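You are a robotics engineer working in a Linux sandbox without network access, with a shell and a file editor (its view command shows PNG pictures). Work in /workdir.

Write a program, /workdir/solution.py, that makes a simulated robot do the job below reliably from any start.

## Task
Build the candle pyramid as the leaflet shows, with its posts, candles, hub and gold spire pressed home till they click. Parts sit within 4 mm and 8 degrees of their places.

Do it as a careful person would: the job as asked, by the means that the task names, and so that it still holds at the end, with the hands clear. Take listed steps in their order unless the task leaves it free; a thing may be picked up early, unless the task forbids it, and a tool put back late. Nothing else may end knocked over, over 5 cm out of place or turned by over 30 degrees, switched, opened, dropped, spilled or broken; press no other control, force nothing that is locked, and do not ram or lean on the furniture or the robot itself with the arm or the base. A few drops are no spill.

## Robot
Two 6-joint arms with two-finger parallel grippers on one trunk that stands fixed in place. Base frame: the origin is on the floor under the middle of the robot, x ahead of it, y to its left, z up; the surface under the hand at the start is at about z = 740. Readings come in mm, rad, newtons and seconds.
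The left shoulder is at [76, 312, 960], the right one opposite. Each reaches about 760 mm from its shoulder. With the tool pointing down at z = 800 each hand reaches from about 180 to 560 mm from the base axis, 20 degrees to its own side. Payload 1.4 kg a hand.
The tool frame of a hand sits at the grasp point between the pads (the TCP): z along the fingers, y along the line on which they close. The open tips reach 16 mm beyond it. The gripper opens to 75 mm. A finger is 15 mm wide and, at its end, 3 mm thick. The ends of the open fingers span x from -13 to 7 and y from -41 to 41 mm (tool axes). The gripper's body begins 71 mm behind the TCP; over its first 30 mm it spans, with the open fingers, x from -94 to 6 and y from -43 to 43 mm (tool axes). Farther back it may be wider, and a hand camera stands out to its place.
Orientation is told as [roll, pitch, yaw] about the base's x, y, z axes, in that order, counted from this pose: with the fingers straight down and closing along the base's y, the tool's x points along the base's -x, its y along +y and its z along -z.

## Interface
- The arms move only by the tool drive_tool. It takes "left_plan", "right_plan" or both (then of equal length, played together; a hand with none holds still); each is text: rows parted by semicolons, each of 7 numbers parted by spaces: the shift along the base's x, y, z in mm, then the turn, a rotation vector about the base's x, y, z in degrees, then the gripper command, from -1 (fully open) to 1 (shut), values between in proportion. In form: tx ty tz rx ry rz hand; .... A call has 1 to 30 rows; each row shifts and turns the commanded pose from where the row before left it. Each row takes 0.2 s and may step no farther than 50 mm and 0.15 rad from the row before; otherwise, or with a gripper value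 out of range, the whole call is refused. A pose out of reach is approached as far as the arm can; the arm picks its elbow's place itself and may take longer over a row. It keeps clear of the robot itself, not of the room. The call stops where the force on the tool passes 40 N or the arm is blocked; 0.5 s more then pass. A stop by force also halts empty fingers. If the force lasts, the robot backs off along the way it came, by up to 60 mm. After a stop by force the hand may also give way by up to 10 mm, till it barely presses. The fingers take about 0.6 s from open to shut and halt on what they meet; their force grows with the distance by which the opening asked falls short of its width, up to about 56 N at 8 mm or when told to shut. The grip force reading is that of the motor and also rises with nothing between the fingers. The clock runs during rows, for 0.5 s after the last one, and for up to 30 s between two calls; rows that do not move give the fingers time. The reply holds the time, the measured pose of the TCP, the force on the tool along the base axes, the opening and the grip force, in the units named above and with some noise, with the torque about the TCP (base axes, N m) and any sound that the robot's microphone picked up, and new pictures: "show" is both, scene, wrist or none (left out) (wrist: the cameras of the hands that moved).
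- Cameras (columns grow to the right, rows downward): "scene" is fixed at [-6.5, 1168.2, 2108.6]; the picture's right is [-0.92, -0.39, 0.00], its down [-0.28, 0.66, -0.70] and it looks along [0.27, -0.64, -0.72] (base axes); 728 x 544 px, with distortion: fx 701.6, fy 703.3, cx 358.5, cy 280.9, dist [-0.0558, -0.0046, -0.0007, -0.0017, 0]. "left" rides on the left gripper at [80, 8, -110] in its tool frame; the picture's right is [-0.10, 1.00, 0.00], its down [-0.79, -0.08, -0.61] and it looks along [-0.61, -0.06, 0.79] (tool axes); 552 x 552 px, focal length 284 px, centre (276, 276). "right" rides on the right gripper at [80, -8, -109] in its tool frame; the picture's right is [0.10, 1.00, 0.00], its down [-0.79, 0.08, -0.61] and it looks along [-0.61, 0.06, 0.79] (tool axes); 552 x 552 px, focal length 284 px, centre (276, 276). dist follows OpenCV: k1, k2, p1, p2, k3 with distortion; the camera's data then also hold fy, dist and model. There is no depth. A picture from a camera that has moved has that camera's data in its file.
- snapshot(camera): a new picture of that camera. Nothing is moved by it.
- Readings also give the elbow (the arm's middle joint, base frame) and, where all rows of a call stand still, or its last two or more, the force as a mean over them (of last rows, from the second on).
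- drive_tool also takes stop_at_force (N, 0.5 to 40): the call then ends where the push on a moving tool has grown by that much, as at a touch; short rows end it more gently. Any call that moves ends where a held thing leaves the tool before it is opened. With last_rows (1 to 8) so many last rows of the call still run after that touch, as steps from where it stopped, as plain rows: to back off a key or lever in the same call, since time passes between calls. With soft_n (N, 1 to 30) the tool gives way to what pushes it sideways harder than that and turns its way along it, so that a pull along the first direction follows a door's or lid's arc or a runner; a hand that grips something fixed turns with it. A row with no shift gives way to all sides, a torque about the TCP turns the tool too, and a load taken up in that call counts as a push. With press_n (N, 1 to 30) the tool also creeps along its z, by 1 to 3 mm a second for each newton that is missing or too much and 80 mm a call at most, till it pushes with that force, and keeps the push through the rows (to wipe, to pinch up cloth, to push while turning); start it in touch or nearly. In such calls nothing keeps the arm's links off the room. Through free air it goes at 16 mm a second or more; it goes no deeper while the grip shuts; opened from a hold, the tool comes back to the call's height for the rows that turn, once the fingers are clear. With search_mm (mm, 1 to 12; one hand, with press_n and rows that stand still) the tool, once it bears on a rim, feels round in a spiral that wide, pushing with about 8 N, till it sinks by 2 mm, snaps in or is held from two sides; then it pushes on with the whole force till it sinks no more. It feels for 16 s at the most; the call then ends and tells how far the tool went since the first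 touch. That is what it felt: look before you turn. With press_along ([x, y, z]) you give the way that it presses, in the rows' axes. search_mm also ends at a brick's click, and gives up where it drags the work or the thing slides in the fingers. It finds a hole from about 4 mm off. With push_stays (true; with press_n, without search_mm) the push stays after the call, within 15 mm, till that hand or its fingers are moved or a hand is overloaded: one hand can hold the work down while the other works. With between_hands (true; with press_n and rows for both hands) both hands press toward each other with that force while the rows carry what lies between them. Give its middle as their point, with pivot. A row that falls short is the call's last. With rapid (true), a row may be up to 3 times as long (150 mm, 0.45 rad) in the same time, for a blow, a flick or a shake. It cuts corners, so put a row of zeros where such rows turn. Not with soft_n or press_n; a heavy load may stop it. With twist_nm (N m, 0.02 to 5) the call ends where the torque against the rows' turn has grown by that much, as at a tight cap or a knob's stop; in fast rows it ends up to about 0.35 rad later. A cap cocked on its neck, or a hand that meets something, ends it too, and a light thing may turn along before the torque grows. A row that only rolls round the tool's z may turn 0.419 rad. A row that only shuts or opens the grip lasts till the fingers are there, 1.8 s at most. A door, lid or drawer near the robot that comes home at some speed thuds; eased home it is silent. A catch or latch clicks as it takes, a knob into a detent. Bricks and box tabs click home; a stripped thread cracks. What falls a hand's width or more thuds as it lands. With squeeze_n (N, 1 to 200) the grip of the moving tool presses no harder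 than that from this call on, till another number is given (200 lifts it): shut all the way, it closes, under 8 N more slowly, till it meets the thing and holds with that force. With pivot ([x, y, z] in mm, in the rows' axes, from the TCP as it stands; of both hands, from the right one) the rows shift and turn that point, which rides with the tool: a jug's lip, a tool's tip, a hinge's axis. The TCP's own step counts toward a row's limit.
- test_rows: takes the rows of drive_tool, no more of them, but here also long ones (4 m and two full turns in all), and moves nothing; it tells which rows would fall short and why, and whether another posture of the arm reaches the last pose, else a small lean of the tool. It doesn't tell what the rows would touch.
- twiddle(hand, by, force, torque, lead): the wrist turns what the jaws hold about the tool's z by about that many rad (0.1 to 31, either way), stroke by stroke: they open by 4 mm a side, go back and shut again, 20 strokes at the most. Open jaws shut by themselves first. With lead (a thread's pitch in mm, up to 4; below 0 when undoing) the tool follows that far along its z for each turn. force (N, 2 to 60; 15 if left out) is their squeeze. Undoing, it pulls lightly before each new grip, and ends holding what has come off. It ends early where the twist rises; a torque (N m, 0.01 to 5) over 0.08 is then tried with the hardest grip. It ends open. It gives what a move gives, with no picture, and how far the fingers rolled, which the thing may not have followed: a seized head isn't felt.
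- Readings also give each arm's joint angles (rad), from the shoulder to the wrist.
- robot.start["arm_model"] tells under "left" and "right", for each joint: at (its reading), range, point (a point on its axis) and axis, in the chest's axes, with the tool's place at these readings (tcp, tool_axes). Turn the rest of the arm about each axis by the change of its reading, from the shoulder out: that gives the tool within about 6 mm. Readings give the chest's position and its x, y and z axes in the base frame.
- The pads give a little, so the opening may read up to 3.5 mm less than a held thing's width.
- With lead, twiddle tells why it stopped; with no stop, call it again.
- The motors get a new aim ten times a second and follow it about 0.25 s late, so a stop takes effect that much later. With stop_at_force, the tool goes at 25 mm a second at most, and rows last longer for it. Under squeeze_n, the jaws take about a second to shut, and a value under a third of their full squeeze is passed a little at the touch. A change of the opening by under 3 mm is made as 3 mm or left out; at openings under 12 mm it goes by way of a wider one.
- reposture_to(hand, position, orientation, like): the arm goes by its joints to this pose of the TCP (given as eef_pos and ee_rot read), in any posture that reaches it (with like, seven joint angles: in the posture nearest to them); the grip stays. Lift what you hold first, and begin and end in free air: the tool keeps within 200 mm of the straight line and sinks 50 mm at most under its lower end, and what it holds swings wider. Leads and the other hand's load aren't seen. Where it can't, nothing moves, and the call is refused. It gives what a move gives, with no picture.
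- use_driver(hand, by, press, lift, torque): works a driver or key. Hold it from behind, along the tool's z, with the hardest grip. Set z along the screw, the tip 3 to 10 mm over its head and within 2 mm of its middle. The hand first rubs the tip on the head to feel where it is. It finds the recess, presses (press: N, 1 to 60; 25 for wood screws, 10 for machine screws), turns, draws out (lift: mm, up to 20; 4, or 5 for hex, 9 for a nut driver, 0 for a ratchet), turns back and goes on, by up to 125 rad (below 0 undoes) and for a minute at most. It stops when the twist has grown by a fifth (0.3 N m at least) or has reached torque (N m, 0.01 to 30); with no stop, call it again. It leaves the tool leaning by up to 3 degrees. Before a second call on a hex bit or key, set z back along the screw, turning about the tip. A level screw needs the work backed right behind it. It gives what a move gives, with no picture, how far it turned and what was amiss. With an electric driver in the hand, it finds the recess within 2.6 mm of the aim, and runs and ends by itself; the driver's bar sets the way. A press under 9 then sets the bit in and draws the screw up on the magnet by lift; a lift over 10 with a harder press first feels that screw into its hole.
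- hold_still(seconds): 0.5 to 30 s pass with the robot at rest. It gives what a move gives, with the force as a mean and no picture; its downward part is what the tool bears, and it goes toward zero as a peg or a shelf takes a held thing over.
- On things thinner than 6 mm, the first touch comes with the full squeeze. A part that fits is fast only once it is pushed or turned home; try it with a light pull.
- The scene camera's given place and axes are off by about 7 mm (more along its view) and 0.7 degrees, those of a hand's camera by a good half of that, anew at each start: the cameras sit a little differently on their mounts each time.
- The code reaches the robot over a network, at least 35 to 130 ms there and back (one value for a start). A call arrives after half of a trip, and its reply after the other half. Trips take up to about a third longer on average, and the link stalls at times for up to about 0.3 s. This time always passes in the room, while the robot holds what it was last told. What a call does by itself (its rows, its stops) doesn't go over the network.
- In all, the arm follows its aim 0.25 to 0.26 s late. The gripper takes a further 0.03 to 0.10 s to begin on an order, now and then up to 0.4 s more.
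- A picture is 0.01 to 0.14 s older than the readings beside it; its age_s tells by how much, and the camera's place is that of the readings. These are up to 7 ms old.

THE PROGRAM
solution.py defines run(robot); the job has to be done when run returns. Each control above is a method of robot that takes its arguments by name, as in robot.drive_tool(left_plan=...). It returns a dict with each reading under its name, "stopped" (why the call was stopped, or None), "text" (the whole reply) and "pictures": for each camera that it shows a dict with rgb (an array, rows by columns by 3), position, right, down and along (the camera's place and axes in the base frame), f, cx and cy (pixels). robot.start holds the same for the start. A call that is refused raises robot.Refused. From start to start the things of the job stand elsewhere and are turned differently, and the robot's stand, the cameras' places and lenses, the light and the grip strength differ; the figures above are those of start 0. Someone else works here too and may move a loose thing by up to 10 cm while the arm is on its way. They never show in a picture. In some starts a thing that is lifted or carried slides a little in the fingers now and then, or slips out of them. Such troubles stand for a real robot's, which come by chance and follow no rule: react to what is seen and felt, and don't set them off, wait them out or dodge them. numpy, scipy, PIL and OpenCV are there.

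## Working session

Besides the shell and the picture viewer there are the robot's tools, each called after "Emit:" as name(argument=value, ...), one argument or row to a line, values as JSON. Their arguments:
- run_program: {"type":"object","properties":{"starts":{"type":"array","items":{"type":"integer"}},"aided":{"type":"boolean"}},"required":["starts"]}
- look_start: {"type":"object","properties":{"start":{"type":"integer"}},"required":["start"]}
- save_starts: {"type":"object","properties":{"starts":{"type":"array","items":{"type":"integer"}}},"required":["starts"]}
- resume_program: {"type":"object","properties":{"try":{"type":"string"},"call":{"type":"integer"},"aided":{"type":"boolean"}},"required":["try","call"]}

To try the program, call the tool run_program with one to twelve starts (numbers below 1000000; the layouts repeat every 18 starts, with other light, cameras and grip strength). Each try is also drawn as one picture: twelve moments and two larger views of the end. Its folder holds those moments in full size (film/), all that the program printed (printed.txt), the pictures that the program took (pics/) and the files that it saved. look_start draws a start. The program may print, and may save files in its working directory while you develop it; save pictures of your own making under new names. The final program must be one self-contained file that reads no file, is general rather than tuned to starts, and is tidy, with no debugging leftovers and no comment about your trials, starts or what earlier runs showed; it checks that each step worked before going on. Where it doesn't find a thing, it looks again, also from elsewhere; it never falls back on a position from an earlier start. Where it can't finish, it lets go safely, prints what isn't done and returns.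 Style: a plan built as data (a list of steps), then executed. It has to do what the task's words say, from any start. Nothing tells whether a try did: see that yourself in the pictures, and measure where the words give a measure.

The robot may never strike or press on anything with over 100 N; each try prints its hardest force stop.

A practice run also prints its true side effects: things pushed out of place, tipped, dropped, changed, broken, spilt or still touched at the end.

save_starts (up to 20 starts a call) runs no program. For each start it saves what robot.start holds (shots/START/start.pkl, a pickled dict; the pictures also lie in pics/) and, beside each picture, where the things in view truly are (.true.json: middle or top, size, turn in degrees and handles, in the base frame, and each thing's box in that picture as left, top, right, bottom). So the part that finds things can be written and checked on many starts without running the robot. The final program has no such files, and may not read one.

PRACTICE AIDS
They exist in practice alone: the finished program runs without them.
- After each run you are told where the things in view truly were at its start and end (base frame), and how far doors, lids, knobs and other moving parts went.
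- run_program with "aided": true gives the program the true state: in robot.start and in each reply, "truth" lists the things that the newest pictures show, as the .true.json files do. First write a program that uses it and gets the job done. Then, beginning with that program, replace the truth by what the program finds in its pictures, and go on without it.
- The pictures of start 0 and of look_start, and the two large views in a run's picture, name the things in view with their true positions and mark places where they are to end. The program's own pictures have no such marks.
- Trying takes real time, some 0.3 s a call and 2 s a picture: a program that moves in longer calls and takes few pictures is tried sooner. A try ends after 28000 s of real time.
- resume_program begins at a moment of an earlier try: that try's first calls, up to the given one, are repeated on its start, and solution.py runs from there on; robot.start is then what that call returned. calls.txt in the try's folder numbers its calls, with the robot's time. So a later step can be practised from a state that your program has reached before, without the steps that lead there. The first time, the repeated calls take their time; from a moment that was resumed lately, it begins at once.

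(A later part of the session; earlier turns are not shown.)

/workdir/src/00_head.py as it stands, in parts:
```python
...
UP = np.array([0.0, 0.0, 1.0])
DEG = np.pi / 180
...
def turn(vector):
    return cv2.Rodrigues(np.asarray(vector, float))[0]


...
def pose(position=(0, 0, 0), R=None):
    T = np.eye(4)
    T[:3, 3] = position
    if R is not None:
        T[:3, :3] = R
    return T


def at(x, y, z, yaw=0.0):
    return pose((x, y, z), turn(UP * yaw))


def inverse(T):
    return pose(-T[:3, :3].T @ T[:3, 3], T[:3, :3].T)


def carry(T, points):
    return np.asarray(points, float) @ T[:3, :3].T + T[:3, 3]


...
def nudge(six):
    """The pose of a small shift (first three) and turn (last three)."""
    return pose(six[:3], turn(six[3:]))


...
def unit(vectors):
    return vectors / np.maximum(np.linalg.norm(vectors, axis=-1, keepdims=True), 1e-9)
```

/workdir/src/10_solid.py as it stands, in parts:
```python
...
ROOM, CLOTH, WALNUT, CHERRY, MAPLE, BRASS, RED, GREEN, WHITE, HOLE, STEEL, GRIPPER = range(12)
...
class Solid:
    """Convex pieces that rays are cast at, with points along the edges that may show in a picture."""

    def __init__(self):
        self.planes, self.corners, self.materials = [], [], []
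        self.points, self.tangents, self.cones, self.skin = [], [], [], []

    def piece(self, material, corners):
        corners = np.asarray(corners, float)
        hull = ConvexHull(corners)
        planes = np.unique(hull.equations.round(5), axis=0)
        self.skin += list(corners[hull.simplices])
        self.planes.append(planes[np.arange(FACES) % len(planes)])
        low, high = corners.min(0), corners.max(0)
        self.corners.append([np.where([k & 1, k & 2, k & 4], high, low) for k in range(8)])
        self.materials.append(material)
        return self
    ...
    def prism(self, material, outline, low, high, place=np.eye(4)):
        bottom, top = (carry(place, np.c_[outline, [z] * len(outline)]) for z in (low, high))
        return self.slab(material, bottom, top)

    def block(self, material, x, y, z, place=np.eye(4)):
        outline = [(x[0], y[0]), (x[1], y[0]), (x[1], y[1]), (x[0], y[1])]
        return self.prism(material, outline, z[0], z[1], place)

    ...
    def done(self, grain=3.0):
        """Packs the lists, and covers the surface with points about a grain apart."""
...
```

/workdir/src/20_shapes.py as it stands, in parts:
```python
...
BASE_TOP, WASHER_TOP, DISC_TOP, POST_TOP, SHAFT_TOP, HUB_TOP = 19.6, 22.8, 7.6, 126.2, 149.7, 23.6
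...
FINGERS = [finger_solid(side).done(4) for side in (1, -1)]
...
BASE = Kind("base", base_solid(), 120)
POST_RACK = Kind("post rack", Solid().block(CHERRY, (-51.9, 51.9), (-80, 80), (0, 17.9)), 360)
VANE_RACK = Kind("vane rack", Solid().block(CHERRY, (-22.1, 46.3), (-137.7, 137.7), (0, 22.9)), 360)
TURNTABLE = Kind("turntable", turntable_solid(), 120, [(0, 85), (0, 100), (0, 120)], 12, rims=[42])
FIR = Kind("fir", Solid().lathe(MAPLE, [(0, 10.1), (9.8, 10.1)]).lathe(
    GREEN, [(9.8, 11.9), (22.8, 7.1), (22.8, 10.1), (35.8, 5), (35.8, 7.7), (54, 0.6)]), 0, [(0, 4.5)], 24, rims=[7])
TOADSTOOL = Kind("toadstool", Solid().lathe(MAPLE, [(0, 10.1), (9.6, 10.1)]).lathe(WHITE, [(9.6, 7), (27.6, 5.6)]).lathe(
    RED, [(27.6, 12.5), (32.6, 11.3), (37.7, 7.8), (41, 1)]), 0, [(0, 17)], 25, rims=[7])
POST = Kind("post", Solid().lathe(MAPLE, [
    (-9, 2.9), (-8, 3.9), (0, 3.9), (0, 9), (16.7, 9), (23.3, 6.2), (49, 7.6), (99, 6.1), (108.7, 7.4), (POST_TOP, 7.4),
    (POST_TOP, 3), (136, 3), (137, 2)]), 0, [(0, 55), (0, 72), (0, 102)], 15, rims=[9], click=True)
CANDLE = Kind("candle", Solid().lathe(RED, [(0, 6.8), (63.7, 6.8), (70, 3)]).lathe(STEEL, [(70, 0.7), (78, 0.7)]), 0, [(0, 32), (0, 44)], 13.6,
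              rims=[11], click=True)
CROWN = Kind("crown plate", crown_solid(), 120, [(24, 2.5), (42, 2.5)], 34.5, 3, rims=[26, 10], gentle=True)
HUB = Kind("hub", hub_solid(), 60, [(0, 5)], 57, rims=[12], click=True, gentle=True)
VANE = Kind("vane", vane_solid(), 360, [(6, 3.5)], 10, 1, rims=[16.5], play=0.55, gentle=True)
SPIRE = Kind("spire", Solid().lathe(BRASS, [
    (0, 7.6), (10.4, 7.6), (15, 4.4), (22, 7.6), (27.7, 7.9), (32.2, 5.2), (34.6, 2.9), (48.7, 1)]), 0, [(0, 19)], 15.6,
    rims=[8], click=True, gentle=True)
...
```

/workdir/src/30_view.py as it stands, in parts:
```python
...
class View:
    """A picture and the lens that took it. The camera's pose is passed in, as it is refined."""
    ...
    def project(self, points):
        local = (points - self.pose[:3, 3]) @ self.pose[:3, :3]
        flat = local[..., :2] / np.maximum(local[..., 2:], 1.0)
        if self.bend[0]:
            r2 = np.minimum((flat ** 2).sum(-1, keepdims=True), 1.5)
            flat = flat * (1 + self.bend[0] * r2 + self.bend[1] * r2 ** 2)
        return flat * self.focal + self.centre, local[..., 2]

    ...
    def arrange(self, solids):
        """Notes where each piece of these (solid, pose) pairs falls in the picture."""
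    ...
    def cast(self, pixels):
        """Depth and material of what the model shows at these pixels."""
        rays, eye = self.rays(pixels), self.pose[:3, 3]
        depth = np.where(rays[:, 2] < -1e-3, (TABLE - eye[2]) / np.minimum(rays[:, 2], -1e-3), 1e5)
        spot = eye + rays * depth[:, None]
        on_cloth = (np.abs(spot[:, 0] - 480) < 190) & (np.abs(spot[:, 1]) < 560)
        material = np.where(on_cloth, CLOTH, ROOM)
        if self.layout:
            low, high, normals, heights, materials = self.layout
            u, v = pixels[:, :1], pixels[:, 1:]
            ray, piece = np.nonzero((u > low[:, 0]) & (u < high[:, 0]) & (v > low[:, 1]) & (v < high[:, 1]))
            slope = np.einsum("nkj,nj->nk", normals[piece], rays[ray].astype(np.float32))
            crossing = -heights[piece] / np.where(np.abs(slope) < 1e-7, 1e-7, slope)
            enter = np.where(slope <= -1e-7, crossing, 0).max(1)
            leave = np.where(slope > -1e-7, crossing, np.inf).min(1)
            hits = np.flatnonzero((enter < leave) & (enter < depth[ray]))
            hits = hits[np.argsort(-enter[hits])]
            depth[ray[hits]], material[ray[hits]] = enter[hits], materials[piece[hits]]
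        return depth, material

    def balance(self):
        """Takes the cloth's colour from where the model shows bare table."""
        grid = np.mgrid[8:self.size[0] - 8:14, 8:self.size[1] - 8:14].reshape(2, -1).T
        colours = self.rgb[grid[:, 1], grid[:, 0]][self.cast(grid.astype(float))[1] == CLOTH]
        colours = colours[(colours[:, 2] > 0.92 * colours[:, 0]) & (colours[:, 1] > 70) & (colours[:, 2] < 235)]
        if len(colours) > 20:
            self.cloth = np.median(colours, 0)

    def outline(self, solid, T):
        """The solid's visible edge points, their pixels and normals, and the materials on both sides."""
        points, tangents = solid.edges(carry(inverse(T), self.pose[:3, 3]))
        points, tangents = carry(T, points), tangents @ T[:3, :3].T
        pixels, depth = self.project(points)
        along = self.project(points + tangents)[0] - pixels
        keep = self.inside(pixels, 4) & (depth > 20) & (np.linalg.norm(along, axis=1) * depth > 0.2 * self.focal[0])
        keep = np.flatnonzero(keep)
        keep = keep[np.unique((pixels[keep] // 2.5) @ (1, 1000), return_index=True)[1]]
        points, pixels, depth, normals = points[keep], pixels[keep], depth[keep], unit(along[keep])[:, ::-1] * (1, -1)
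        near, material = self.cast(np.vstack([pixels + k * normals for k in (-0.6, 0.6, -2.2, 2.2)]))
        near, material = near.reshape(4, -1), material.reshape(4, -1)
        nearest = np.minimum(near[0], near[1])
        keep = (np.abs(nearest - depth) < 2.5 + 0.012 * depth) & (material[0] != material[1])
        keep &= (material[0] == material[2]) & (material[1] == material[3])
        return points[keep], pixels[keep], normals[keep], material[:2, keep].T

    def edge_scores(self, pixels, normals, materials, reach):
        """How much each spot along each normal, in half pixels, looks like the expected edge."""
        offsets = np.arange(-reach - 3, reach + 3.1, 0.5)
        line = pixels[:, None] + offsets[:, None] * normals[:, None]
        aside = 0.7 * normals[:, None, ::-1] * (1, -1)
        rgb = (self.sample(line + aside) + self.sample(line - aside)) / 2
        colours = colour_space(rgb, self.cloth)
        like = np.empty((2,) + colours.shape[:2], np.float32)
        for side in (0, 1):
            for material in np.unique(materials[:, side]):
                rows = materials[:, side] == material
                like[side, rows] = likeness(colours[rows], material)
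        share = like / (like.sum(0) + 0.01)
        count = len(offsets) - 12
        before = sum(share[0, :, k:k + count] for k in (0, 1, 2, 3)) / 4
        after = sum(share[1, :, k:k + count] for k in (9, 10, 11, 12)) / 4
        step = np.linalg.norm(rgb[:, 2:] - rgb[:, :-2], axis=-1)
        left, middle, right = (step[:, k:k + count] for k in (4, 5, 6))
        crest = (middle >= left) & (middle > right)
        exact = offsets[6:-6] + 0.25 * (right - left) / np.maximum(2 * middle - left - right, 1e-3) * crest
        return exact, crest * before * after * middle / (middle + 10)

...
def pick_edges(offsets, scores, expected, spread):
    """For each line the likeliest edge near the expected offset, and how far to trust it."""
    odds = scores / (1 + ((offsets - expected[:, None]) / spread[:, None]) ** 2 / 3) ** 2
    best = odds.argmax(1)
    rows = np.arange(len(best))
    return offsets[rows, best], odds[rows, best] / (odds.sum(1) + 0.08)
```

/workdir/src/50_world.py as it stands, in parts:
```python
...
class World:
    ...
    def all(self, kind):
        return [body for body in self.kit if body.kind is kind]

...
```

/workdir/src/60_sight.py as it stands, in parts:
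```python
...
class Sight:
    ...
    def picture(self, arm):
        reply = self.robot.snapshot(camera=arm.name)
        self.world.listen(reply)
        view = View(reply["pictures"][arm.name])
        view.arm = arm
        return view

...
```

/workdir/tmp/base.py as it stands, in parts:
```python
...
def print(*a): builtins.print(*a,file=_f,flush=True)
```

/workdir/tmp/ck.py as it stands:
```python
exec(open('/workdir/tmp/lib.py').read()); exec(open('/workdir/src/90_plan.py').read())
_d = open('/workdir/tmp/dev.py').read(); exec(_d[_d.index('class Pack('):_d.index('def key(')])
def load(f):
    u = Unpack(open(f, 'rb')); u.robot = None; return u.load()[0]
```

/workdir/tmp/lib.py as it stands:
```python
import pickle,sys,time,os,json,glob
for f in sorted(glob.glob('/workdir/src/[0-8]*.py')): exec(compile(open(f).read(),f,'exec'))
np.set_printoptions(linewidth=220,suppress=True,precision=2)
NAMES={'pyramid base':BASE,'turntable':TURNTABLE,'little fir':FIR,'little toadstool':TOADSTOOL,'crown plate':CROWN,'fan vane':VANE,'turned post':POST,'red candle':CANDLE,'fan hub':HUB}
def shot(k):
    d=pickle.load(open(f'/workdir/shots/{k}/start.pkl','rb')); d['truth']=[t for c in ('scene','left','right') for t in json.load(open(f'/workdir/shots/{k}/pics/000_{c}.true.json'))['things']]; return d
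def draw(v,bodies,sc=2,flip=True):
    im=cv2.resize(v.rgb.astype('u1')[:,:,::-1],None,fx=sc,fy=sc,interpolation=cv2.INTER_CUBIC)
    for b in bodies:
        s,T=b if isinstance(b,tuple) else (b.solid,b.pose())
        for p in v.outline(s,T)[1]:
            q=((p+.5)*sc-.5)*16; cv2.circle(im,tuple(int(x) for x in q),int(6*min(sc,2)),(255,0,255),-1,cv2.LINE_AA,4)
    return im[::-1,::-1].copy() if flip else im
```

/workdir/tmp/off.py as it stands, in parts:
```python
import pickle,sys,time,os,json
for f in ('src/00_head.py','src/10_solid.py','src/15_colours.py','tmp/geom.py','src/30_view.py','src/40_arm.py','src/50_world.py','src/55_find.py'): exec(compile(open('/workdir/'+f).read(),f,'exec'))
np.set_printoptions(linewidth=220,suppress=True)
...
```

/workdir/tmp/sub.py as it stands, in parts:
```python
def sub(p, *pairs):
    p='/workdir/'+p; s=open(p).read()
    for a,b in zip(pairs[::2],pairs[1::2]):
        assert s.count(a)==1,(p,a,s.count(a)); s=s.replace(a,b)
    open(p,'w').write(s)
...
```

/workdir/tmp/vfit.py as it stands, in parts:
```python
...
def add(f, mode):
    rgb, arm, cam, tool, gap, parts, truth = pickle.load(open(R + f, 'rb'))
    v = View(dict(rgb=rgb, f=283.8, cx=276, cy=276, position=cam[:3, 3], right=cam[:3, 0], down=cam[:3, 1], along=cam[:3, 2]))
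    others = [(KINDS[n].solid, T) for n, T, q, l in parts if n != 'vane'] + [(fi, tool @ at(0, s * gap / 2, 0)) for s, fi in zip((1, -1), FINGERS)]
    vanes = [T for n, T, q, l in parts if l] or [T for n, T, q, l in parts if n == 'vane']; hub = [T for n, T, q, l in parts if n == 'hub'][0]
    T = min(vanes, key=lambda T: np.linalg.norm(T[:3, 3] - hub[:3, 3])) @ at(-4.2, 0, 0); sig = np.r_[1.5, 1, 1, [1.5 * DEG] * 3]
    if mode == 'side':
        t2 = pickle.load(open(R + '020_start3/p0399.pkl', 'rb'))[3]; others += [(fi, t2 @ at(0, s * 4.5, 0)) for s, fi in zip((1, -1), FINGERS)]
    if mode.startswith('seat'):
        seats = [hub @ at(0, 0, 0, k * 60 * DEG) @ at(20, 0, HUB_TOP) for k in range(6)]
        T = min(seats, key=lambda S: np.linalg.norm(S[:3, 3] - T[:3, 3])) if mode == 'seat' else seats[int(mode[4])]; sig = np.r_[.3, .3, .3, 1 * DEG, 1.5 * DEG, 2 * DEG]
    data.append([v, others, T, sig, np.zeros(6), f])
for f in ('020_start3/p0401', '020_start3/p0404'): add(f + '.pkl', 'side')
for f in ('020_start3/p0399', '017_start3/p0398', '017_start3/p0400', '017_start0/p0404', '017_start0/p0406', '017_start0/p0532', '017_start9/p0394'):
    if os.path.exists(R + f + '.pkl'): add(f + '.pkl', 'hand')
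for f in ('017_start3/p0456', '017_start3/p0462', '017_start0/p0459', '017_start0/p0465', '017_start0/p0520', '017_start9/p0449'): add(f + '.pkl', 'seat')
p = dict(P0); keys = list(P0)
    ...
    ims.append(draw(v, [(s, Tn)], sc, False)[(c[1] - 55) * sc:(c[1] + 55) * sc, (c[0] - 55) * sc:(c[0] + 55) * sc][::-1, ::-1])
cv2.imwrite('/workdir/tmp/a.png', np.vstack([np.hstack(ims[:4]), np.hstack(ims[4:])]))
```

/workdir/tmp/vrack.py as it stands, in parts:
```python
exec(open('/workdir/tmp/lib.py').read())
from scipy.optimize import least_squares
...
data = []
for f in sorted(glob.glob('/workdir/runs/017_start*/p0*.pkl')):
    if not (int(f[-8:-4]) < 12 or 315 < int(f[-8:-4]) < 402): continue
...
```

```bash
cd /workdir && for r in 018 019 020 021 022; do echo == $r; wc -l runs/${r}_start3/out.txt; head -3 runs/${r}_start3/out.txt | cut -c1-150; done; cat tmp/y1.py | head -40; cat tmp/side.py | head -40
```

```text
== 018
0 runs/018_start3/out.txt
== 019
28 runs/019_start3/out.txt
  0    0    1  resume /workdir/runs/017_start3/ck_664.1_283_328_998_456_-20_983.pkl [664.1 283.4 328.6 998.1 456.1 -19.5 983.1]
376    0    1  pick left vane <4.1 0.0 20.6 p14 h0>
376    0    1   take left vane <4.1 0.0 20.6 p14 h0>
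== 020
37 runs/020_start3/out.txt
  0    0    1  resume /workdir/runs/017_start3/ck_664.1_283_328_998_456_-20_983.pkl [664.1 283.4 328.6 998.1 456.1 -19.5 983.1]
376    0    3  turn_rotor -3.06
376    0    3   stroke_plan (0.84 right <-4.8 5.7 21.0 p44 h-50> hub -1.57)
== 021
170 runs/021_start3/out.txt
  0    0   52  resume /workdir/runs/017_start3/ck_47.4_397_88_966_286_-330_999.pkl [  47.4  396.9   88.3  965.8  286.1 -329.4  999. ]
 20    0   52  right hand would fall short: row 2 (row 2: the arm would meet the robot's body; short by 36.0 mm and 0.0 rad; no clear posture reaches 
 20    0   53  every row is in reach
== 022
111 runs/022_start3/out.txt
  0    0    0  resume /workdir/runs/017_start3/ck_664.1_283_328_998_456_-20_983.pkl [664.1 283.4 328.6 998.1 456.1 -19.5 983.1]
377  665    3  travel right <471.0 -9.6 992.8 p35 h35> [ 0.1  -0.49 -0.77] q3 1.18
378  667    6  line <471.0 -9.6 960.8 p35 h35> err [1.73 0.6  0.89] F [-0.4 -0.1  1.5] 
exec(open('/workdir/tmp/ck.py').read())
for k in range(18):
    th = json.load(open(f'/workdir/shots/{k}/pics/000_scene.true.json'))['things']; tr = lambda n: [t for t in th if t['name'] == n]
    class R: start = shot(k)
    b = Builder(R); w = b.world
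    def put(kind, x, y, yaw=0, i=0): w.put(w.all(kind)[i], None, at(x, y, TABLE, yaw * DEG), np.zeros(6))
    tb = tr('pyramid base')[0]; put(BASE, *tb['centre'][:2], tb['yaw'] + 90)
    t = tr('crown plate')[0]; put(CROWN, *t['centre'][:2], t['yaw'] + 90)
    c = np.mean([t['centre'] for t in tr('fan vane')], 0); y = tr('fan vane')[0]['yaw']; put(VANE_RACK, *(c[:2] - 36 * np.array([np.cos(y * DEG), np.sin(y * DEG)])), y)
    cnt = {}
    for s in PLAN[1:11]:
        p = w.all(s.kind)[cnt.setdefault(s.kind, 0)]; cnt[s.kind] += 1; h = w.all(s.host)[0]; w.put(p, h, h.pose() @ s.seat, np.zeros(6))
    part = w.all(CROWN)[0]; ob = b.obstacles(part); goal = b.base.pose() @ PLAN[11].seat
    arm = b.arms[1]; A, P = Access(arm, CROWN, part.pose(), ob, 5), Access(arm, CROWN, goal, ob, 3)
    for X in (A, P):
        for i in np.ndindex(X.cost.shape):
            if X.cost[i] < np.inf: X.check(i)
    print(k, tb['centre'][:2], tb['yaw'] + 90, t['centre'][:2], t['yaw'] + 90, 'pick', A.cost.min(1), 'place', P.cost.min(1))
import numpy as np,cv2,pickle
def side(run,i,top,bot,H,z0,W=30,S=6,grid=True):
    """top,bot: pixel (flipped, crop-free) of the axis' top and of the foot's middle; rectify on the plane through the axis"""
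    L=pickle.load(open(f'runs/{run}/log.pkl','rb')); P=list(L[i]['pictures'].values())[0]
    R=np.array([P['right'],P['down'],P['along']])
    ray=lambda p:R.T@np.array([(551-p[0]-275.5)/283.8,(551-p[1]-275.5)/283.8,1])
    a,b=ray(top),ray(bot)
    up=np.array([0,0,1.]); n=np.cross(a,b); n/=np.linalg.norm(n); up-=n*(n@up); up/=np.linalg.norm(up)
    s=np.linalg.lstsq(np.c_[a,-b],up*H,rcond=None)[0]; B=b*s[1]
    xs=np.arange(-W/2,W/2,1/S); zs=np.arange(z0+H+6,z0-14,-1/S)
    G=B+xs[None,:,None]*n+(zs[:,None,None]-z0)*up; C=G@R.T
    m=(C[...,:2]/C[...,2:]*283.8+275.5).astype('f4')
    im=cv2.remap(P['rgb'][:,:,::-1],m[...,0],m[...,1],cv2.INTER_CUBIC)
    for z in range(-10,200,5):
        k=int(round((zs[0]-z)*S))
        if 0<=k<len(zs):
            im[k,::(2 if z%10==0 else 6)]=(0,255,255)
            if z%10==0: cv2.putText(im,str(z),(0,k-2),0,.4,(0,255,255))
    for x in range(-50,51,5):
        k=int(round((x+W/2)*S))
        if 0<=k<len(xs): im[::4,k]=(0,255,255)
    print(run,i,'dist',np.linalg.norm(B).round(),'elev',np.degrees(np.arcsin(-B@up/np.linalg.norm(B))).round())
    return im
def save(ims,f='tmp/b.png'):
    H=max(i.shape[0] for i in ims); cv2.imwrite(f,np.hstack([np.pad(i,((H-i.shape[0],0),(0,6),(0,0))) for i in ims]))
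```

```bash
cd /workdir && cat tmp/sub.py && cat > /tmp/e.py <<'EOF'
exec(open('/workdir/tmp/sub.py').read())
sub('30_view.py', '''        """Depth and material of what the model shows at these pixels."""''', '''        """Depth, material and surface normal of what the model shows at these pixels."""''')
sub('30_view.py', '''        material = np.where(on_cloth, CLOTH, ROOM)
''', '''        material, facing = np.where(on_cloth, CLOTH, ROOM), np.tile(UP, (len(rays), 1))
''')
sub('30_view.py', '''            enter = np.where(slope <= -1e-7, crossing, 0).max(1)
            leave = np.where(slope > -1e-7, crossing, np.inf).min(1)
''', '''            fronts = np.where(slope <= -1e-7, crossing, 0)
            enter, leave = fronts.max(1), np.where(slope > -1e-7, crossing, np.inf).min(1)
''')
sub('30_view.py', '''        return depth, material
''', '''            facing[ray[hits]] = normals[piece[hits], fronts[hits].argmax(1)]
        return depth, material, facing
''')
sub('30_view.py', '''        near, material = self.cast(np.vstack([pixels + k * normals for k in (-0.6, 0.6, -2.2, 2.2)]))
        near, material = near.reshape(4, -1), material.reshape(4, -1)
        nearest = np.minimum(near[0], near[1])
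        keep = (np.abs(nearest - depth) < 2.5 + 0.012 * depth) & (material[0] != material[1])
''', '''        near, material, facing = self.cast(np.vstack([pixels + k * normals for k in (-0.6, 0.6, -2.2, 2.2)]))
        near, material, facing = near.reshape(4, -1), material.reshape(4, -1), facing.reshape(4, -1, 3)
        square = (facing[0] * facing[1]).sum(1) < 0.5
        crease = solid.angular & square & ((facing[:2] * facing[2:]).sum(2) > 0.9).all(0)
        keep = (np.abs(near[:2].min(0) - depth) < 2.5 + 0.012 * depth) & (crease | (material[0] != material[1]))
''')
sub('30_view.py', '''        share = like / (like.sum(0) + 0.01)
''', '''        share = like / (like + like[::-1] * (materials[:, :1] != materials[:, 1:]) + 0.01)
''')
sub('10_solid.py', '''    """Convex pieces that rays are cast at, with points along the edges that may show in a picture."""

    def __init__(self):
''', '''    """Convex pieces that rays are cast at, with points along the edges that may show in a picture.

    On an angular solid the creases between its own faces show, too.
    """

    def __init__(self, angular=False):
        self.angular = angular
''')
EOF
python /tmp/e.py; grep -n "cast(" src/*.py tmp/mock.py tmp/dev.py
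```

```text
def sub(p, *pairs):
    p='/workdir/'+p; s=open(p).read()
    for a,b in zip(pairs[::2],pairs[1::2]):
        assert s.count(a)==1,(p,a,s.count(a)); s=s.replace(a,b)
    open(p,'w').write(s)
def between(p, a, b, new):
    p='/workdir/'+p; s=open(p).read(); assert s.count(a)==1,(a,s.count(a)); i=s.index(a); j=s.index(b,i) if b else len(s)
    open(p,'w').write(s[:i]+new+s[j:])
src/30_view.py:67:    def cast(self, pixels):
src/30_view.py:90:        colours = self.rgb[grid[:, 1], grid[:, 0]][self.cast(grid.astype(float))[1] == CLOTH]
src/30_view.py:105:        near, material = self.cast(np.vstack([pixels + k * normals for k in (-0.6, 0.6, -2.2, 2.2)]))
src/55_find.py:8:    shown = np.hstack([view.cast(row.reshape(-1, 2))[1] for row in np.array_split(pixels, 8)]).reshape(rgb.shape[:2])
src/55_find.py:44:            shown = view.cast(2.0 * grid.reshape(-1, 2))[1].reshape(grid.shape[:2])Traceback (most recent call last):
  File "/tmp/e.py", line 2, in <module>
    sub('30_view.py', '''        """Depth and material of what the model shows at these pixels."""''', '''        """Depth, material and surface normal of what the model shows at these pixels."""''')
    ~~~^^^^^^^^^^^^^^^^^^^^^^^^^^^^^^^^^^^^^^^^^^^^^^^^^^^^^^^^^^^^^^^^^^^^^^^^^^^^^^^^^^^^^^^^^^^^^^^^^^^^^^^^^^^^^^^^^^^^^^^^^^^^^^^^^^^^^^^^^^^^^^^^^^^^^^^^^^^^^^^^^^^^^^^^^^^^^^^^^^^^^^^^^^^^^^^^
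  File "<string>", line 2, in sub
FileNotFoundError: [Errno 2] No such file or directory: '/workdir/30_view.py'
```

```bash
cd /workdir && sed -i "s#sub('30_view.py'#sub('src/30_view.py'#; s#sub('10_solid.py'#sub('src/10_solid.py'#" /tmp/e.py && python /tmp/e.py && cat > tmp/cre.py <<'EOF'
# merit of crease edges by kind, on recorded pictures
exec(open('/workdir/tmp/lib.py').read())
KINDS = {k.name: k for k in (BASE, POST_RACK, VANE_RACK, TURNTABLE, FIR, TOADSTOOL, POST, CANDLE, CROWN, HUB, VANE, SPIRE)}
for k in KINDS.values(): k.solid.angular = True
import collections; S = collections.defaultdict(list)
for f in sorted(glob.glob('/workdir/runs/017_start*/p0*.pkl'))[::7]:
    rgb, arm, cam, tool, gap, parts, truth = pickle.load(open(f, 'rb'))
    v = View(dict(rgb=rgb, f=283.8, cx=276, cy=276, position=cam[:3, 3], right=cam[:3, 0], down=cam[:3, 1], along=cam[:3, 2]))
    sol = [(KINDS[n].solid, T) for n, T, q, l in parts] + [(fi, tool @ at(0, s * gap / 2, 0)) for s, fi in zip((1, -1), FINGERS)]
    v.arrange(sol); v.balance()
    for n, T, q, l in parts:
        if not q or q[0] < .5 or n == 'vane': continue
        pts, px, nr, mat = v.outline(KINDS[n].solid, T)
        if len(px) < 10: continue
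        o, sc = v.edge_scores(px, nr, mat, 5); found, trust = pick_edges(o, sc, np.zeros(len(px)), np.full(len(px), .8))
        c = mat[:, 0] == mat[:, 1]
        S[n].append((trust[~c].sum(), (~c).sum(), trust[c].sum(), c.sum(), (abs(found) * trust)[~c].sum(), (abs(found) * trust)[c].sum()))
for n, a in S.items():
    a = np.sum(a, 0); print('%-12s outline %.2f (%d) err %.2f  crease %.2f (%d) err %.2f' % (n, a[0] / a[1], a[1], a[4] / a[0], a[2] / max(a[3], 1), a[3], a[5] / max(a[2], 1e-9)))
EOF
time python tmp/cre.py
```

```text
post rack    outline 0.85 (3629) err 0.22  crease 0.75 (1425) err 0.59
post         outline 0.70 (9356) err 0.37  crease 0.66 (217) err 0.66
candle       outline 0.75 (3679) err 0.34  crease 0.54 (10) err 0.71
turntable    outline 0.69 (8872) err 0.31  crease 0.74 (1102) err 0.45
base         outline 0.76 (9533) err 0.44  crease 0.66 (3256) err 0.56
vane rack    outline 0.82 (1556) err 0.31  crease 0.80 (721) err 0.26
crown plate  outline 0.78 (5494) err 0.30  crease 0.69 (2043) err 0.66
hub          outline 0.78 (4536) err 0.43  crease 0.70 (787) err 0.57
toadstool    outline 0.76 (2261) err 0.36  crease 0.74 (245) err 0.36
fir          outline 0.81 (3583) err 0.27  crease 0.67 (9) err 0.51
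spire        outline 0.67 (594) err 0.54  crease 0.63 (5) err 0.90
real	0m2.829s
user	0m2.553s
sys	0m0.137s
```

```bash
cd /workdir && python - <<'EOF'
import pickle,glob
for r in ('017_start0','017_start3','017_start5','017_start9','020_start3','022_start3'):
    out=[]
    for f in sorted(glob.glob(f'runs/{r}/p0*.pkl')):
        rgb, arm, cam, tool, gap, parts, truth = pickle.load(open(f,'rb'))
        V=[(q,l,T) for n,T,q,l in parts if n=='vane']
        n=sum(q[1] for q,l,T in V if q)
        held=any(l for q,l,T in V)
        if n>25: out.append(f[-8:-4]+('H' if held else '')+':%d'%n)
    print(r,' '.join(out))
EOF
cat runs/020_start3/out.txt | cut -c1-160 | tail -22
```

```text
017_start0 0008:144 0019:115 0031:161 0033:161 0035:153 0037:166 0045:139 0056:43 0058:35 0060:35 0067:65 0070:142 0072:134 0081:140 0083:138 0101:57 0103:50 0105:61 0107:48 0114:108 0117:126 0119:131 0129:132 0131:134 0151:51 0153:44 0155:44 0157:48 0164:70 0191:50 0202:31 0213:72 0225:100 0227:49 0229:58 0233:52 0235:71 0244:203 0257:30 0263:76 0310:57 0321:184 0323:121 0325:131 0327:126 0335:211 0339:64 0341:54 0345:74 0398:234 0400:195 0404H:209 0406H:38 0408H:34 0412H:37 0416H:35 0420H:38 0424H:34 0428H:38 0430H:39 0434H:37 0438H:37 0442H:36 0446H:40 0459:61 0465:60 0467:40 0471H:41 0473H:41 0475H:38 0479H:40 0483H:36 0487H:37 0491H:42 0495H:41 0499H:40 0501H:37 0505H:41 0509H:35 0513H:40 0520:59 0526:300 0528:242 0532H:270 0534H:69 0536H:51 0538H:58 0540H:55 0542H:58 0546H:62 0548H:63 0550H:64 0552H:69 0556H:71 0558H:47 0560H:44 0562H:40 0566H:52 0570H:63 0572H:66 0574H:51 0578H:60 0580H:63 0582H:42 0584H:37 0588H:39 0590H:35 0592H:52 0596H:60 0598H:39 0600H:33 0604H:42 0606H:42 0608H:30 0610H:42 0614H:77 0617H:87 0620H:40 0622H:54
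017_start3 0008:131 0019:80 0036:193 0038:177 0040:188 0042:177 0049:183 0060:56 0062:44 0069:52 0072:140 0074:115 0083:138 0085:118 0105:49 0107:39 0109:44 0111:45 0118:64 0130:112 0141:132 0175:73 0177:49 0179:61 0181:45 0190:27 0201:27 0218:84 0230:60 0232:44 0241:167 0278:31 0282:28 0284:26 0294:49 0305:84 0307:65 0309:66 0311:72 0319:166 0351:66 0353:60 0357:74 0391:376 0393:267 0398H:324 0400H:34 0402H:37 0404H:32 0406H:35 0410H:39 0412H:38 0416H:35 0418H:42 0420H:39 0424H:34 0428H:34 0432H:37 0436H:41 0438H:36 0442H:38 0444H:38 0448H:44 0456:46 0462:53 0464:45 0468H:32 0470H:33
017_start5 0008:100 0019:144 0030:226 0032:238 0034:238 0036:235 0044:239 0055:32 0057:33 0059:30 0061:38 0063:29 0067:32 0074:45 0077:170 0079:202 0089:169 0091:191 0125:194 0127:208 0136:196 0138:220 0168:48 0180:115 0182:77 0184:88 0186:88 0195:124 0206:53 0219:135 0278:73 0284:28 0293:106 0305:146 0307:105 0309:107 0311:119 0320:195 0335:83 0396:324 0401:330 0406:345 0411:347
017_start9 0008:171 0019:124 0031:175 0033:162 0035:164 0037:172 0039:170 0046:161 0057:46 0059:38 0061:40 0068:63 0071:168 0073:201 0083:156 0085:180 0114:56 0117:191 0119:181 0128:152 0130:188 0150:35 0152:38 0160:89 0171:83 0173:57 0175:58 0183:47 0194:82 0204:120 0229:119 0240:40 0246:58 0289:94 0300:133 0302:111 0304:108 0306:98 0315:188 0319:67 0321:63 0325:78 0346:45 0348:39 0352:38 0388:315 0390:248 0394H:293 0396H:32 0398H:34 0400H:30 0402H:33 0406H:35 0410H:31 0414H:34 0416H:33 0420H:29 0424H:32 0428H:31 0432H:29 0436H:32 0438H:31 0442H:34 0449:49 0455:27 0457:202 0459:140 0463H:167 0465H:84 0467H:89 0469H:85 0471H:88 0473H:88 0477H:88 0479H:83 0481H:87 0485H:84 0487H:88 0489H:93 0491H:95 0495H:103 0497H:97 0499H:99 0503H:94 0505H:97 0507H:89 0511H:96 0513H:93 0515H:94 0520H:87 0525H:87 0527H:92 0529H:87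 0531H:80 0533H:93 0537H:93 0539H:83 0541H:85 0543H:79 0547H:63 0549H:35 0551H:36 0553H:33 0557H:34 0559H:33 0561H:36 0563H:37 0567H:44 0569H:40 0571H:39 0573H:37 0577H:43 0579H:39 0581H:35 0584H:39
020_start3 0390:375 0392:267 0397H:321 0399H:35 0401:213 0404:197
022_start3 
388  683   72   look right hub 0.68/162 base 0.82/25  
388  683   72  pick right vane <-4.4 0.0 19.5 p44 h0>
388  683   72   take right vane <-4.4 0.0 19.5 p44 h0>
389  688   79    travel right <338.6 -406.9 828.9 p42 h0> [ 2.5  -1.4   3.11] q3 2.66
390  688   81    look right vane 0.53/59 base 0.76/27  
391  691   83    line <338.7 -406.9 797.9 p42 h0> err [-1.83  0.73 -3.4 ] F [-0.3  0.5  0.9] 
392  691   85    mend vane (np.float64(0.4352407297321341), 46) <342.4 -407.2 764.3 p2 h0>
392  691   85    look right vane 0.44/46 base 0.76/25  
393  692   87    line <338.6 -406.8 784.0 p42 h0> err [-0.37  0.87 -1.8 ] F [ 0.4 -0.3  1.4] 
395  697   92    grip 0.00 gap 9.1 F [-0.31 -0.24  0.63]
396  699   97   line <338.4 -406.0 822.7 p42 h0> err [0.45 0.33 0.58] F [-0.4  0.  -1.4] 
397  699   99   look right vane 0.61/31 base 0.77/32  hand [ 9.66  0.09 16.51]
398  703  108  travel right <467.4 -11.4 985.1 p44 h35> [-2.11  0.87  4.5 ] q3 1.51
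399  703  110  look right vane 0.64/35 hub 0.83/167 OFF [-1.64  2.77 34.87] tilt 0.3 hand [ 9.82 -0.07 16.53]
400  706  116  travel left <381.2 46.8 1058.6 p50 h-36> [ 0.5   0.04 -0.45] q3 1.79
401  706  118  look left vane 0.67/63 base 0.83/37  
402  708  120   !! left hand out of reach, approached as far as the arm can: row 4 (row 4: the arm would meet the other arm; short by 16.0 mm and 0.052 rad)
402  708  120   TROUBLE the left arm stopped short
403  710  125  travel left <448.6 1.4 1018.0 p62 h-48> [0.31 4.57 6.82] q3 1.86
404  710  126  look left vane 0.59/74  
405  711  129   !! left hand out of reach, approached as far as the arm can: row 2 (row 2: the arm would meet the other arm; short by 6.0 mm and 0.052 rad)
405  711  129   TROUBLE the left arm stopped short
```

```bash
cd /workdir && cat > tmp/vfit2.py <<'EOF'
exec(open('/workdir/tmp/lib.py').read())
from scipy.optimize import least_squares
from scipy.sparse import lil_matrix
KINDS = {k.name: k for k in (BASE, POST_RACK, VANE_RACK, TURNTABLE, FIR, TOADSTOOL, POST, CANDLE, CROWN, HUB, VANE, SPIRE)}
N = [12]
def line(self, a, b):
    a, b = np.asarray(a, float), np.asarray(b, float); self.points += [a + (b - a) * (k + .5) / N[0] for k in range(N[0])]; self.tangents += [unit(b - a)] * N[0]
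Solid.line = line
P0 = dict(x0=-5, x1=16, hw=5, h=15.6, tl=10, tw=2.25, td=16.5, bx0=16, by0=6.5, bx1=73.4, by1=21.1, bx2=84.8, by2=12.2, bt=1, bz=10.2, ba=35, bp=0,
          rx0=-22.1, rx1=46.3, ry=137.7, rh=22.9, pitch=46, vx=-3.9, vz=1.3, droop=2.5, sl=5.2, sw=2.7, hz=.5, hd=2.5, hr=20)
SIG = dict(x0=.01, x1=3, hw=.3, h=2, tl=1, tw=.5, td=2, bx0=.5, by0=2, bx1=4, by1=3, bx2=4, by2=3, bt=.5, bz=2, ba=4, bp=4,
           rx0=.01, rx1=1, ry=.1, rh=.5, pitch=.5, vx=2, vz=2, droop=2, sl=.6, sw=.5, hz=1, hd=2, hr=1)
def make(p):
    blade = [(p['bx0'], -p['by0']), (p['bx1'], -p['by1']), (p['bx2'], -p['by2']), (p['bx2'], p['by2']), (p['bx1'], p['by1']), (p['bx0'], p['by0'])]
    N[0] = 10
    s = Solid(True).block(MAPLE, (p['x0'], p['x1']), (-p['hw'], p['hw']), (0, p['h'])).block(MAPLE, (p['x0'], p['x0'] + p['tl']), (-p['tw'], p['tw']), (-p['td'], 0))
    s.prism(MAPLE, blade, -p['bt'], p['bt'], pose((0, 0, p['bz']), turn((0, -p['bp'] * DEG, 0)) @ turn((p['ba'] * DEG, 0, 0))))
    N[0] = 40; r = Solid(True).block(CHERRY, (p['rx0'], p['rx1']), (-p['ry'], p['ry']), (0, p['rh'])); N[0] = 5
    for k in range(6): r.block(HOLE, (-p['sl'], p['sl']), (-p['sw'], p['sw']), (p['rh'] - .1, p['rh'] + .05), at(p['vx'], p['pitch'] * (k - 2.5), 0))
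    return s, r
data = []; R = '/workdir/runs/'; NV = [0]
def var(sig):
    global X, S
    X = np.r_[X, np.zeros(6)]; S = np.r_[S, sig]; return slice(len(X) - 6, len(X))
keys = list(P0); X = np.array([P0[k] for k in keys], float); S = np.array([SIG[k] for k in keys], float)
def add(f, mode):
    rgb, arm, cam, tool, gap, parts, truth = pickle.load(open(R + f + '.pkl', 'rb'))
    v = View(dict(rgb=rgb, f=283.8, cx=276, cy=276, position=cam[:3, 3], right=cam[:3, 0], down=cam[:3, 1], along=cam[:3, 2]))
    others = [(KINDS[n].solid, T) for n, T, q, l in parts if not n.startswith('vane')] + [(fi, tool @ at(0, s * gap / 2, 0)) for s, fi in zip((1, -1), FINGERS)]
    vanes = [(T, l) for n, T, q, l in parts if n == 'vane']; hub = [T for n, T, q, l in parts if n == 'hub'][0]; items = []
    if mode == 'rack':
        rack = [T for n, T, q, l in parts if n == 'vane rack'][0]; d = var(np.r_[2, 2, 2, [.7 * DEG] * 3]); items.append((1, lambda x, p, d=d: rack @ nudge(x[d]), [d]))
        for k, (T, l) in enumerate(vanes):
            if not l and abs((inverse(rack) @ T)[2, 3] - 24) < 4:
                e = var(np.r_[.25, .25, .1, 1 * DEG, .5 * DEG, 1.5 * DEG])
                items.append((0, lambda x, p, d=d, e=e, k=k: rack @ nudge(x[d]) @ at(p['vx'], p['pitch'] * (k - 2.5), p['rh'] + p['vz']) @ nudge(np.r_[0, 0, 0, 0, p['droop'] * DEG, 0]) @ nudge(x[e]), [d, e]))
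    if mode == 'side':
        t2 = pickle.load(open(R + '020_start3/p0399.pkl', 'rb'))[3]; others += [(fi, t2 @ at(0, s * 4.5, 0)) for s, fi in zip((1, -1), FINGERS)]
    for T, l in vanes:
        if l:
            e = var(np.r_[1.5, 1, 1, [1.5 * DEG] * 3]); items.append((0, lambda x, p, e=e, T=T: T @ at(-4.2, 0, 0) @ nudge(x[e]), [e]))
    if mode == 'seat':
        T = min([T for T, l in vanes], key=lambda T: np.linalg.norm(T[:3, 3] - hub[:3, 3])) @ at(-4.2, 0, 0)
        H = min([hub @ at(0, 0, 0, k * 60 * DEG) for k in range(6)], key=lambda H: np.linalg.norm(carry(H, (20, 0, HUB_TOP)) - T[:3, 3])); e = var(np.r_[.4, .4, .4, 1 * DEG, 1 * DEG, 2 * DEG])
        items.append((0, lambda x, p, e=e: H @ at(p['hr'], 0, HUB_TOP + p['hz']) @ nudge(np.r_[0, 0, 0, 0, p['hd'] * DEG, 0]) @ nudge(x[e]), [e]))
    data.append((v, others, items, f))
for f in ('020_start3/p0401', '020_start3/p0404'): add(f, 'side')
for f in ('020_start3/p0399', '017_start3/p0400', '017_start0/p0406', '017_start9/p0396'): add(f, 'hand')
for f in ('017_start3/p0391', '017_start3/p0393', '017_start3/p0398', '017_start0/p0398', '017_start0/p0404', '017_start0/p0526', '017_start0/p0532', '017_start5/p0396', '017_start5/p0320', '017_start9/p0388', '017_start9/p0394', '017_start9/p0315', '017_start5/p0032'): add(f, 'rack')
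for f in ('017_start3/p0456', '017_start3/p0462', '017_start0/p0459', '017_start0/p0465', '017_start0/p0520', '017_start9/p0449'): add(f, 'seat')
X0 = X.copy(); nk = len(keys)
for it, width in enumerate((3, 2, 1.3, 1, .8, .7)):
    p = dict(zip(keys, X)); sol = [s.done(60) for s in make(p)]; obs = []
    for v, others, items, f in data:
        v.arrange(others + [(sol[k], F(X, p)) for k, F, _ in items]); v.balance()
        for k, F, sl in items:
            T = F(X, p); pts, px, nr, mat = v.outline(sol[k], T)
            if len(px) < 5: continue
            o, sc = v.edge_scores(px, nr, mat, 6); found, trust = pick_edges(o, sc, np.zeros(len(px)), np.full(len(px), width))
            obs.append((v, k, F, sl, cKDTree(carry(T, sol[k].points)).query(pts)[1], px + nr * found[:, None], nr, np.sqrt(trust), f, found))
    memo = {}
    def res(x):
        p = dict(zip(keys, x)); key = x[:nk].tobytes()
        if key not in memo: memo[key] = [np.array(s.points) for s in make(p)]
        pts = memo[key]
        return np.concatenate([(x - X0) / S] + [((v.project(carry(F(x, p), pts[k][idx]))[0] - tg) * nr).sum(1) * w / .6 for v, k, F, sl, idx, tg, nr, w, f, _ in obs])
    sp = lil_matrix((len(X) + sum(len(o[4]) for o in obs), len(X))); sp.setdiag(1); i = len(X)
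    for o in obs:
        sp[i:i + len(o[4]), :nk] = 1
        for s in o[3]: sp[i:i + len(o[4]), s] = 1
        i += len(o[4])
    X = least_squares(res, X, loss='soft_l1', max_nfev=8, x_scale=S, jac_sparsity=sp, tr_options=dict(maxiter=400)).x
    print({k: round(float(v), 2) for k, v in zip(keys, X)})
p = dict(zip(keys, X)); sol = [s.done(60) for s in make(p)]
for v, others, items, f in data: print(f, ' '.join('%.2f/%d' % ((o[7] ** 2).mean(), len(o[7])) for o in obs if o[8] == f), X[items[-1][2][-1]][:3], X[items[-1][2][-1]][3:] / DEG)
ims = []
for i in (0, 1, 2, 3, 7, 8, 10, 20):
    v, others, items, f = data[i]; B = [(sol[k], F(X, p)) for k, F, _ in items]; v.arrange(others + B)
    T = min([T for s, T in B if s is sol[0]], key=lambda T: np.linalg.norm(v.project(T[:3, 3])[0] - 276)); c = v.project(carry(T, (15, 0, 3)))[0].astype(int).clip(55, 496); sc = 4
    ims.append(draw(v, B, sc, False)[(c[1] - 55) * sc:(c[1] + 55) * sc, (c[0] - 55) * sc:(c[0] + 55) * sc][::-1, ::-1])
cv2.imwrite('/workdir/tmp/a.png', np.vstack([np.hstack(ims[:4]), np.hstack(ims[4:])]))
EOF
time python tmp/vfit2.py
```

```text
{'x0': -5.0, 'x1': 16.23, 'hw': 4.92, 'h': 15.31, 'tl': 10.01, 'tw': 2.26, 'td': 16.21, 'bx0': 15.55, 'by0': 6.13, 'bx1': 73.79, 'by1': 21.1, 'bx2': 85.52, 'by2': 12.04, 'bt': 0.92, 'bz': 9.99, 'ba': 34.27, 'bp': -0.74, 'rx0': -22.1, 'rx1': 45.79, 'ry': 137.77, 'rh': 23.59, 'pitch': 46.02, 'vx': -3.91, 'vz': 1.16, 'droop': 1.51, 'sl': 4.58, 'sw': 2.63, 'hz': 0.51, 'hd': 0.74, 'hr': 20.13}
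{'x0': -5.01, 'x1': 16.3, 'hw': 4.91, 'h': 15.28, 'tl': 9.88, 'tw': 2.21, 'td': 16.3, 'bx0': 16.14, 'by0': 6.21, 'bx1': 74.18, 'by1': 21.08, 'bx2': 85.65, 'by2': 12.0, 'bt': 0.93, 'bz': 9.91, 'ba': 34.13, 'bp': -0.79, 'rx0': -22.1, 'rx1': 45.75, 'ry': 137.77, 'rh': 23.63, 'pitch': 46.03, 'vx': -3.84, 'vz': 1.12, 'droop': 1.48, 'sl': 4.4, 'sw': 2.61, 'hz': 0.87, 'hd': 0.68, 'hr': 19.57}
{'x0': -5.0, 'x1': 16.38, 'hw': 4.9, 'h': 15.27, 'tl': 10.01, 'tw': 2.21, 'td': 16.32, 'bx0': 15.66, 'by0': 6.07, 'bx1': 74.4, 'by1': 21.06, 'bx2': 85.76, 'by2': 11.96, 'bt': 0.95, 'bz': 9.83, 'ba': 34.09, 'bp': -0.66, 'rx0': -22.1, 'rx1': 45.77, 'ry': 137.77, 'rh': 23.61, 'pitch': 46.03, 'vx': -3.95, 'vz': 1.16, 'droop': 1.57, 'sl': 4.61, 'sw': 2.62, 'hz': 0.91, 'hd': 0.8, 'hr': 19.46}
{'x0': -5.0, 'x1': 16.39, 'hw': 4.9, 'h': 15.27, 'tl': 10.0, 'tw': 2.22, 'td': 16.36, 'bx0': 15.82, 'by0': 6.12, 'bx1': 74.5, 'by1': 21.03, 'bx2': 85.84, 'by2': 11.98, 'bt': 0.96, 'bz': 9.81, 'ba': 34.14, 'bp': -0.64, 'rx0': -22.1, 'rx1': 45.76, 'ry': 137.77, 'rh': 23.6, 'pitch': 46.03, 'vx': -3.96, 'vz': 1.16, 'droop': 1.59, 'sl': 4.64, 'sw': 2.61, 'hz': 0.8, 'hd': 0.78, 'hr': 19.64}
{'x0': -5.0, 'x1': 16.41, 'hw': 4.9, 'h': 15.26, 'tl': 9.86, 'tw': 2.21, 'td': 16.38, 'bx0': 15.67, 'by0': 6.08, 'bx1': 74.57, 'by1': 21.02, 'bx2': 85.86, 'by2': 11.98, 'bt': 0.96, 'bz': 9.75, 'ba': 34.16, 'bp': -0.58, 'rx0': -22.1, 'rx1': 45.77, 'ry': 137.77, 'rh': 23.6, 'pitch': 46.03, 'vx': -4.0, 'vz': 1.19, 'droop': 1.62, 'sl': 4.74, 'sw': 2.6, 'hz': 0.91, 'hd': 0.88, 'hr': 19.44}
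{'x0': -5.0, 'x1': 16.42, 'hw': 4.9, 'h': 15.25, 'tl': 9.87, 'tw': 2.19, 'td': 16.39, 'bx0': 16.01, 'by0': 6.18, 'bx1': 74.62, 'by1': 20.99, 'bx2': 85.9, 'by2': 11.97, 'bt': 0.97, 'bz': 9.74, 'ba': 34.12, 'bp': -0.58, 'rx0': -22.1, 'rx1': 45.75, 'ry': 137.77, 'rh': 23.6, 'pitch': 46.02, 'vx': -4.06, 'vz': 1.22, 'droop': 1.65, 'sl': 4.83, 'sw': 2.61, 'hz': 0.93, 'hd': 0.9, 'hr': 19.41}Traceback (most recent call last):
  File "/workdir/tmp/vfit2.py", line 75, in <module>
    for v, others, items, f in data: print(f, ' '.join('%.2f/%d' % ((o[7] ** 2).mean(), len(o[7])) for o in obs if o[8] == f), X[items[-1][2][-1]][:3], X[items[-1][2][-1]][3:] / DEG)
                                                                                                                                 ~~~~~^^^^
IndexError: list index out of range

real	0m19.243s
user	0m19.197s
sys	0m0.188s
```

```bash
cd /workdir && python - <<'EOF'
exec(open('/workdir/tmp/sub.py').read())
sub('tmp/vfit2.py', "    if mode == 'side':\n", "    if mode == 'side':\n        vanes = [(min([T for T, l in vanes], key=lambda T: np.linalg.norm(T[:3, 3] - hub[:3, 3])), True)]\n")
EOF
python tmp/vfit2.py | tail -27 | cut -c1-600
```

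```text
{'x0': -5.0, 'x1': 16.36, 'hw': 4.9, 'h': 15.27, 'tl': 10.13, 'tw': 2.22, 'td': 16.48, 'bx0': 15.84, 'by0': 6.13, 'bx1': 74.47, 'by1': 20.97, 'bx2': 85.73, 'by2': 11.96, 'bt': 0.98, 'bz': 9.81, 'ba': 34.13, 'bp': -0.69, 'rx0': -22.1, 'rx1': 45.74, 'ry': 137.75, 'rh': 23.58, 'pitch': 46.03, 'vx': -3.98, 'vz': 1.18, 'droop': 1.53, 'sl': 4.75, 'sw': 2.59, 'hz': 0.87, 'hd': 0.76, 'hr': 19.55}
{'x0': -5.0, 'x1': 16.38, 'hw': 4.9, 'h': 15.26, 'tl': 10.25, 'tw': 2.2, 'td': 16.49, 'bx0': 15.58, 'by0': 6.06, 'bx1': 74.5, 'by1': 20.96, 'bx2': 85.72, 'by2': 11.94, 'bt': 0.98, 'bz': 9.77, 'ba': 34.11, 'bp': -0.63, 'rx0': -22.1, 'rx1': 45.74, 'ry': 137.75, 'rh': 23.59, 'pitch': 46.02, 'vx': -4.02, 'vz': 1.2, 'droop': 1.56, 'sl': 4.85, 'sw': 2.6, 'hz': 0.98, 'hd': 0.82, 'hr': 19.35}
020_start3/p0401 0.80/76 [ 0.8   0.16 -0.45] [-0.45 -1.72  0.98]
020_start3/p0404 0.81/81 [ 1.13 -1.01 -0.7 ] [-0.56 -0.97 -1.55]
020_start3/p0399 0.62/78 [-0.55 -0.2   0.26] [-1.08  1.1  -2.27]
017_start3/p0400 0.65/91 [-2.31 -0.59  0.93] [-1.1  -0.91 -4.23]
017_start0/p0406 0.70/58 [-1.46 -0.39  0.7 ] [-0.96 -1.14 -0.16]
017_start9/p0396 0.70/56 [-1.05 -0.26  0.51] [-1.3  -1.25 -1.27]
017_start3/p0391 0.78/128 0.63/112 0.64/102 0.53/67 0.67/94 0.77/102 0.84/51 [0.03 0.16 0.05] [-0.85  0.12  0.02]
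017_start3/p0393 0.73/134 0.67/81 0.61/78 0.49/64 0.64/71 0.72/80 0.84/43 [-0.01  0.14  0.05] [-0.51  0.34 -0.04]
017_start3/p0398 0.80/132 0.66/92 0.60/95 0.60/98 0.66/96 0.82/53 0.63/59 [-1.97 -0.44  0.44] [-0.77 -0.01 -1.18]
017_start0/p0398 0.81/120 0.75/20 0.83/40 0.82/116 0.81/111 0.73/78 [-0.    0.26  0.01] [-1.41  0.44 -0.4 ]
017_start0/p0404 0.82/145 0.85/17 0.80/33 0.81/116 0.78/110 0.74/53 [-1.18 -0.36  0.36] [-1.94 -1.38 -0.37]
017_start0/p0526 0.80/155 0.80/41 0.83/116 0.77/109 0.70/72 0.76/98 [-0.07 -0.02 -0.03] [-1.62 -0.01 -0.01]
017_start0/p0532 0.81/170 0.81/39 0.82/121 0.79/111 0.77/96 0.66/59 [-1.75 -0.38  0.72] [-1.13 -0.92 -0.57]
017_start5/p0396 0.77/144 0.67/103 0.74/76 0.75/97 0.77/94 0.76/71 0.82/22 [0.01 0.03 0.01] [-0.4  -0.13  0.55]
017_start5/p0320 0.87/132 0.80/24 0.72/13 0.83/37 0.83/52 0.82/53 0.77/63 [-0.02  0.07 -0.01] [-1.27  0.01  0.6 ]
017_start9/p0388 0.77/143 0.72/99 0.73/58 0.76/93 0.79/95 0.81/75 0.84/18 [0.08 0.04 0.03] [-2.92 -0.26  0.44]
017_start9/p0394 0.78/153 0.68/93 0.74/93 0.76/96 0.73/81 0.82/21 0.68/53 [-2.22 -0.39  0.97] [-1.5  -0.52 -0.46]
017_start9/p0315 0.81/136 0.57/20 0.68/16 0.75/40 0.76/48 0.75/53 0.74/56 [-0.05  0.11 -0.03] [-1.6   0.01  0.5 ]
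017_start5/p0032 0.82/104 0.73/26 0.65/30 0.77/49 0.79/56 0.79/67 0.84/52 [-0.05 -0.05  0.02] [-1.95  0.16  0.02]
017_start3/p0456 0.65/66 [-0.11  0.05  0.05] [ 0.5  -0.19  0.58]
017_start3/p0462 0.63/66 [-0.04 -0.21 -0.04] [ 0.11 -0.04  0.6 ]
017_start0/p0459 0.80/78 [-0.09  0.06  0.06] [-0.12 -0.08  0.41]
017_start0/p0465 0.77/73 [0.08 0.74 0.06] [ 1.91 -0.47  0.16]
017_start0/p0520 0.77/74 [ 0.06  0.16 -0.09] [0.55 0.02 0.27]
017_start9/p0449 0.77/63 [0.   0.14 0.03] [0.43 0.42 0.31]
```

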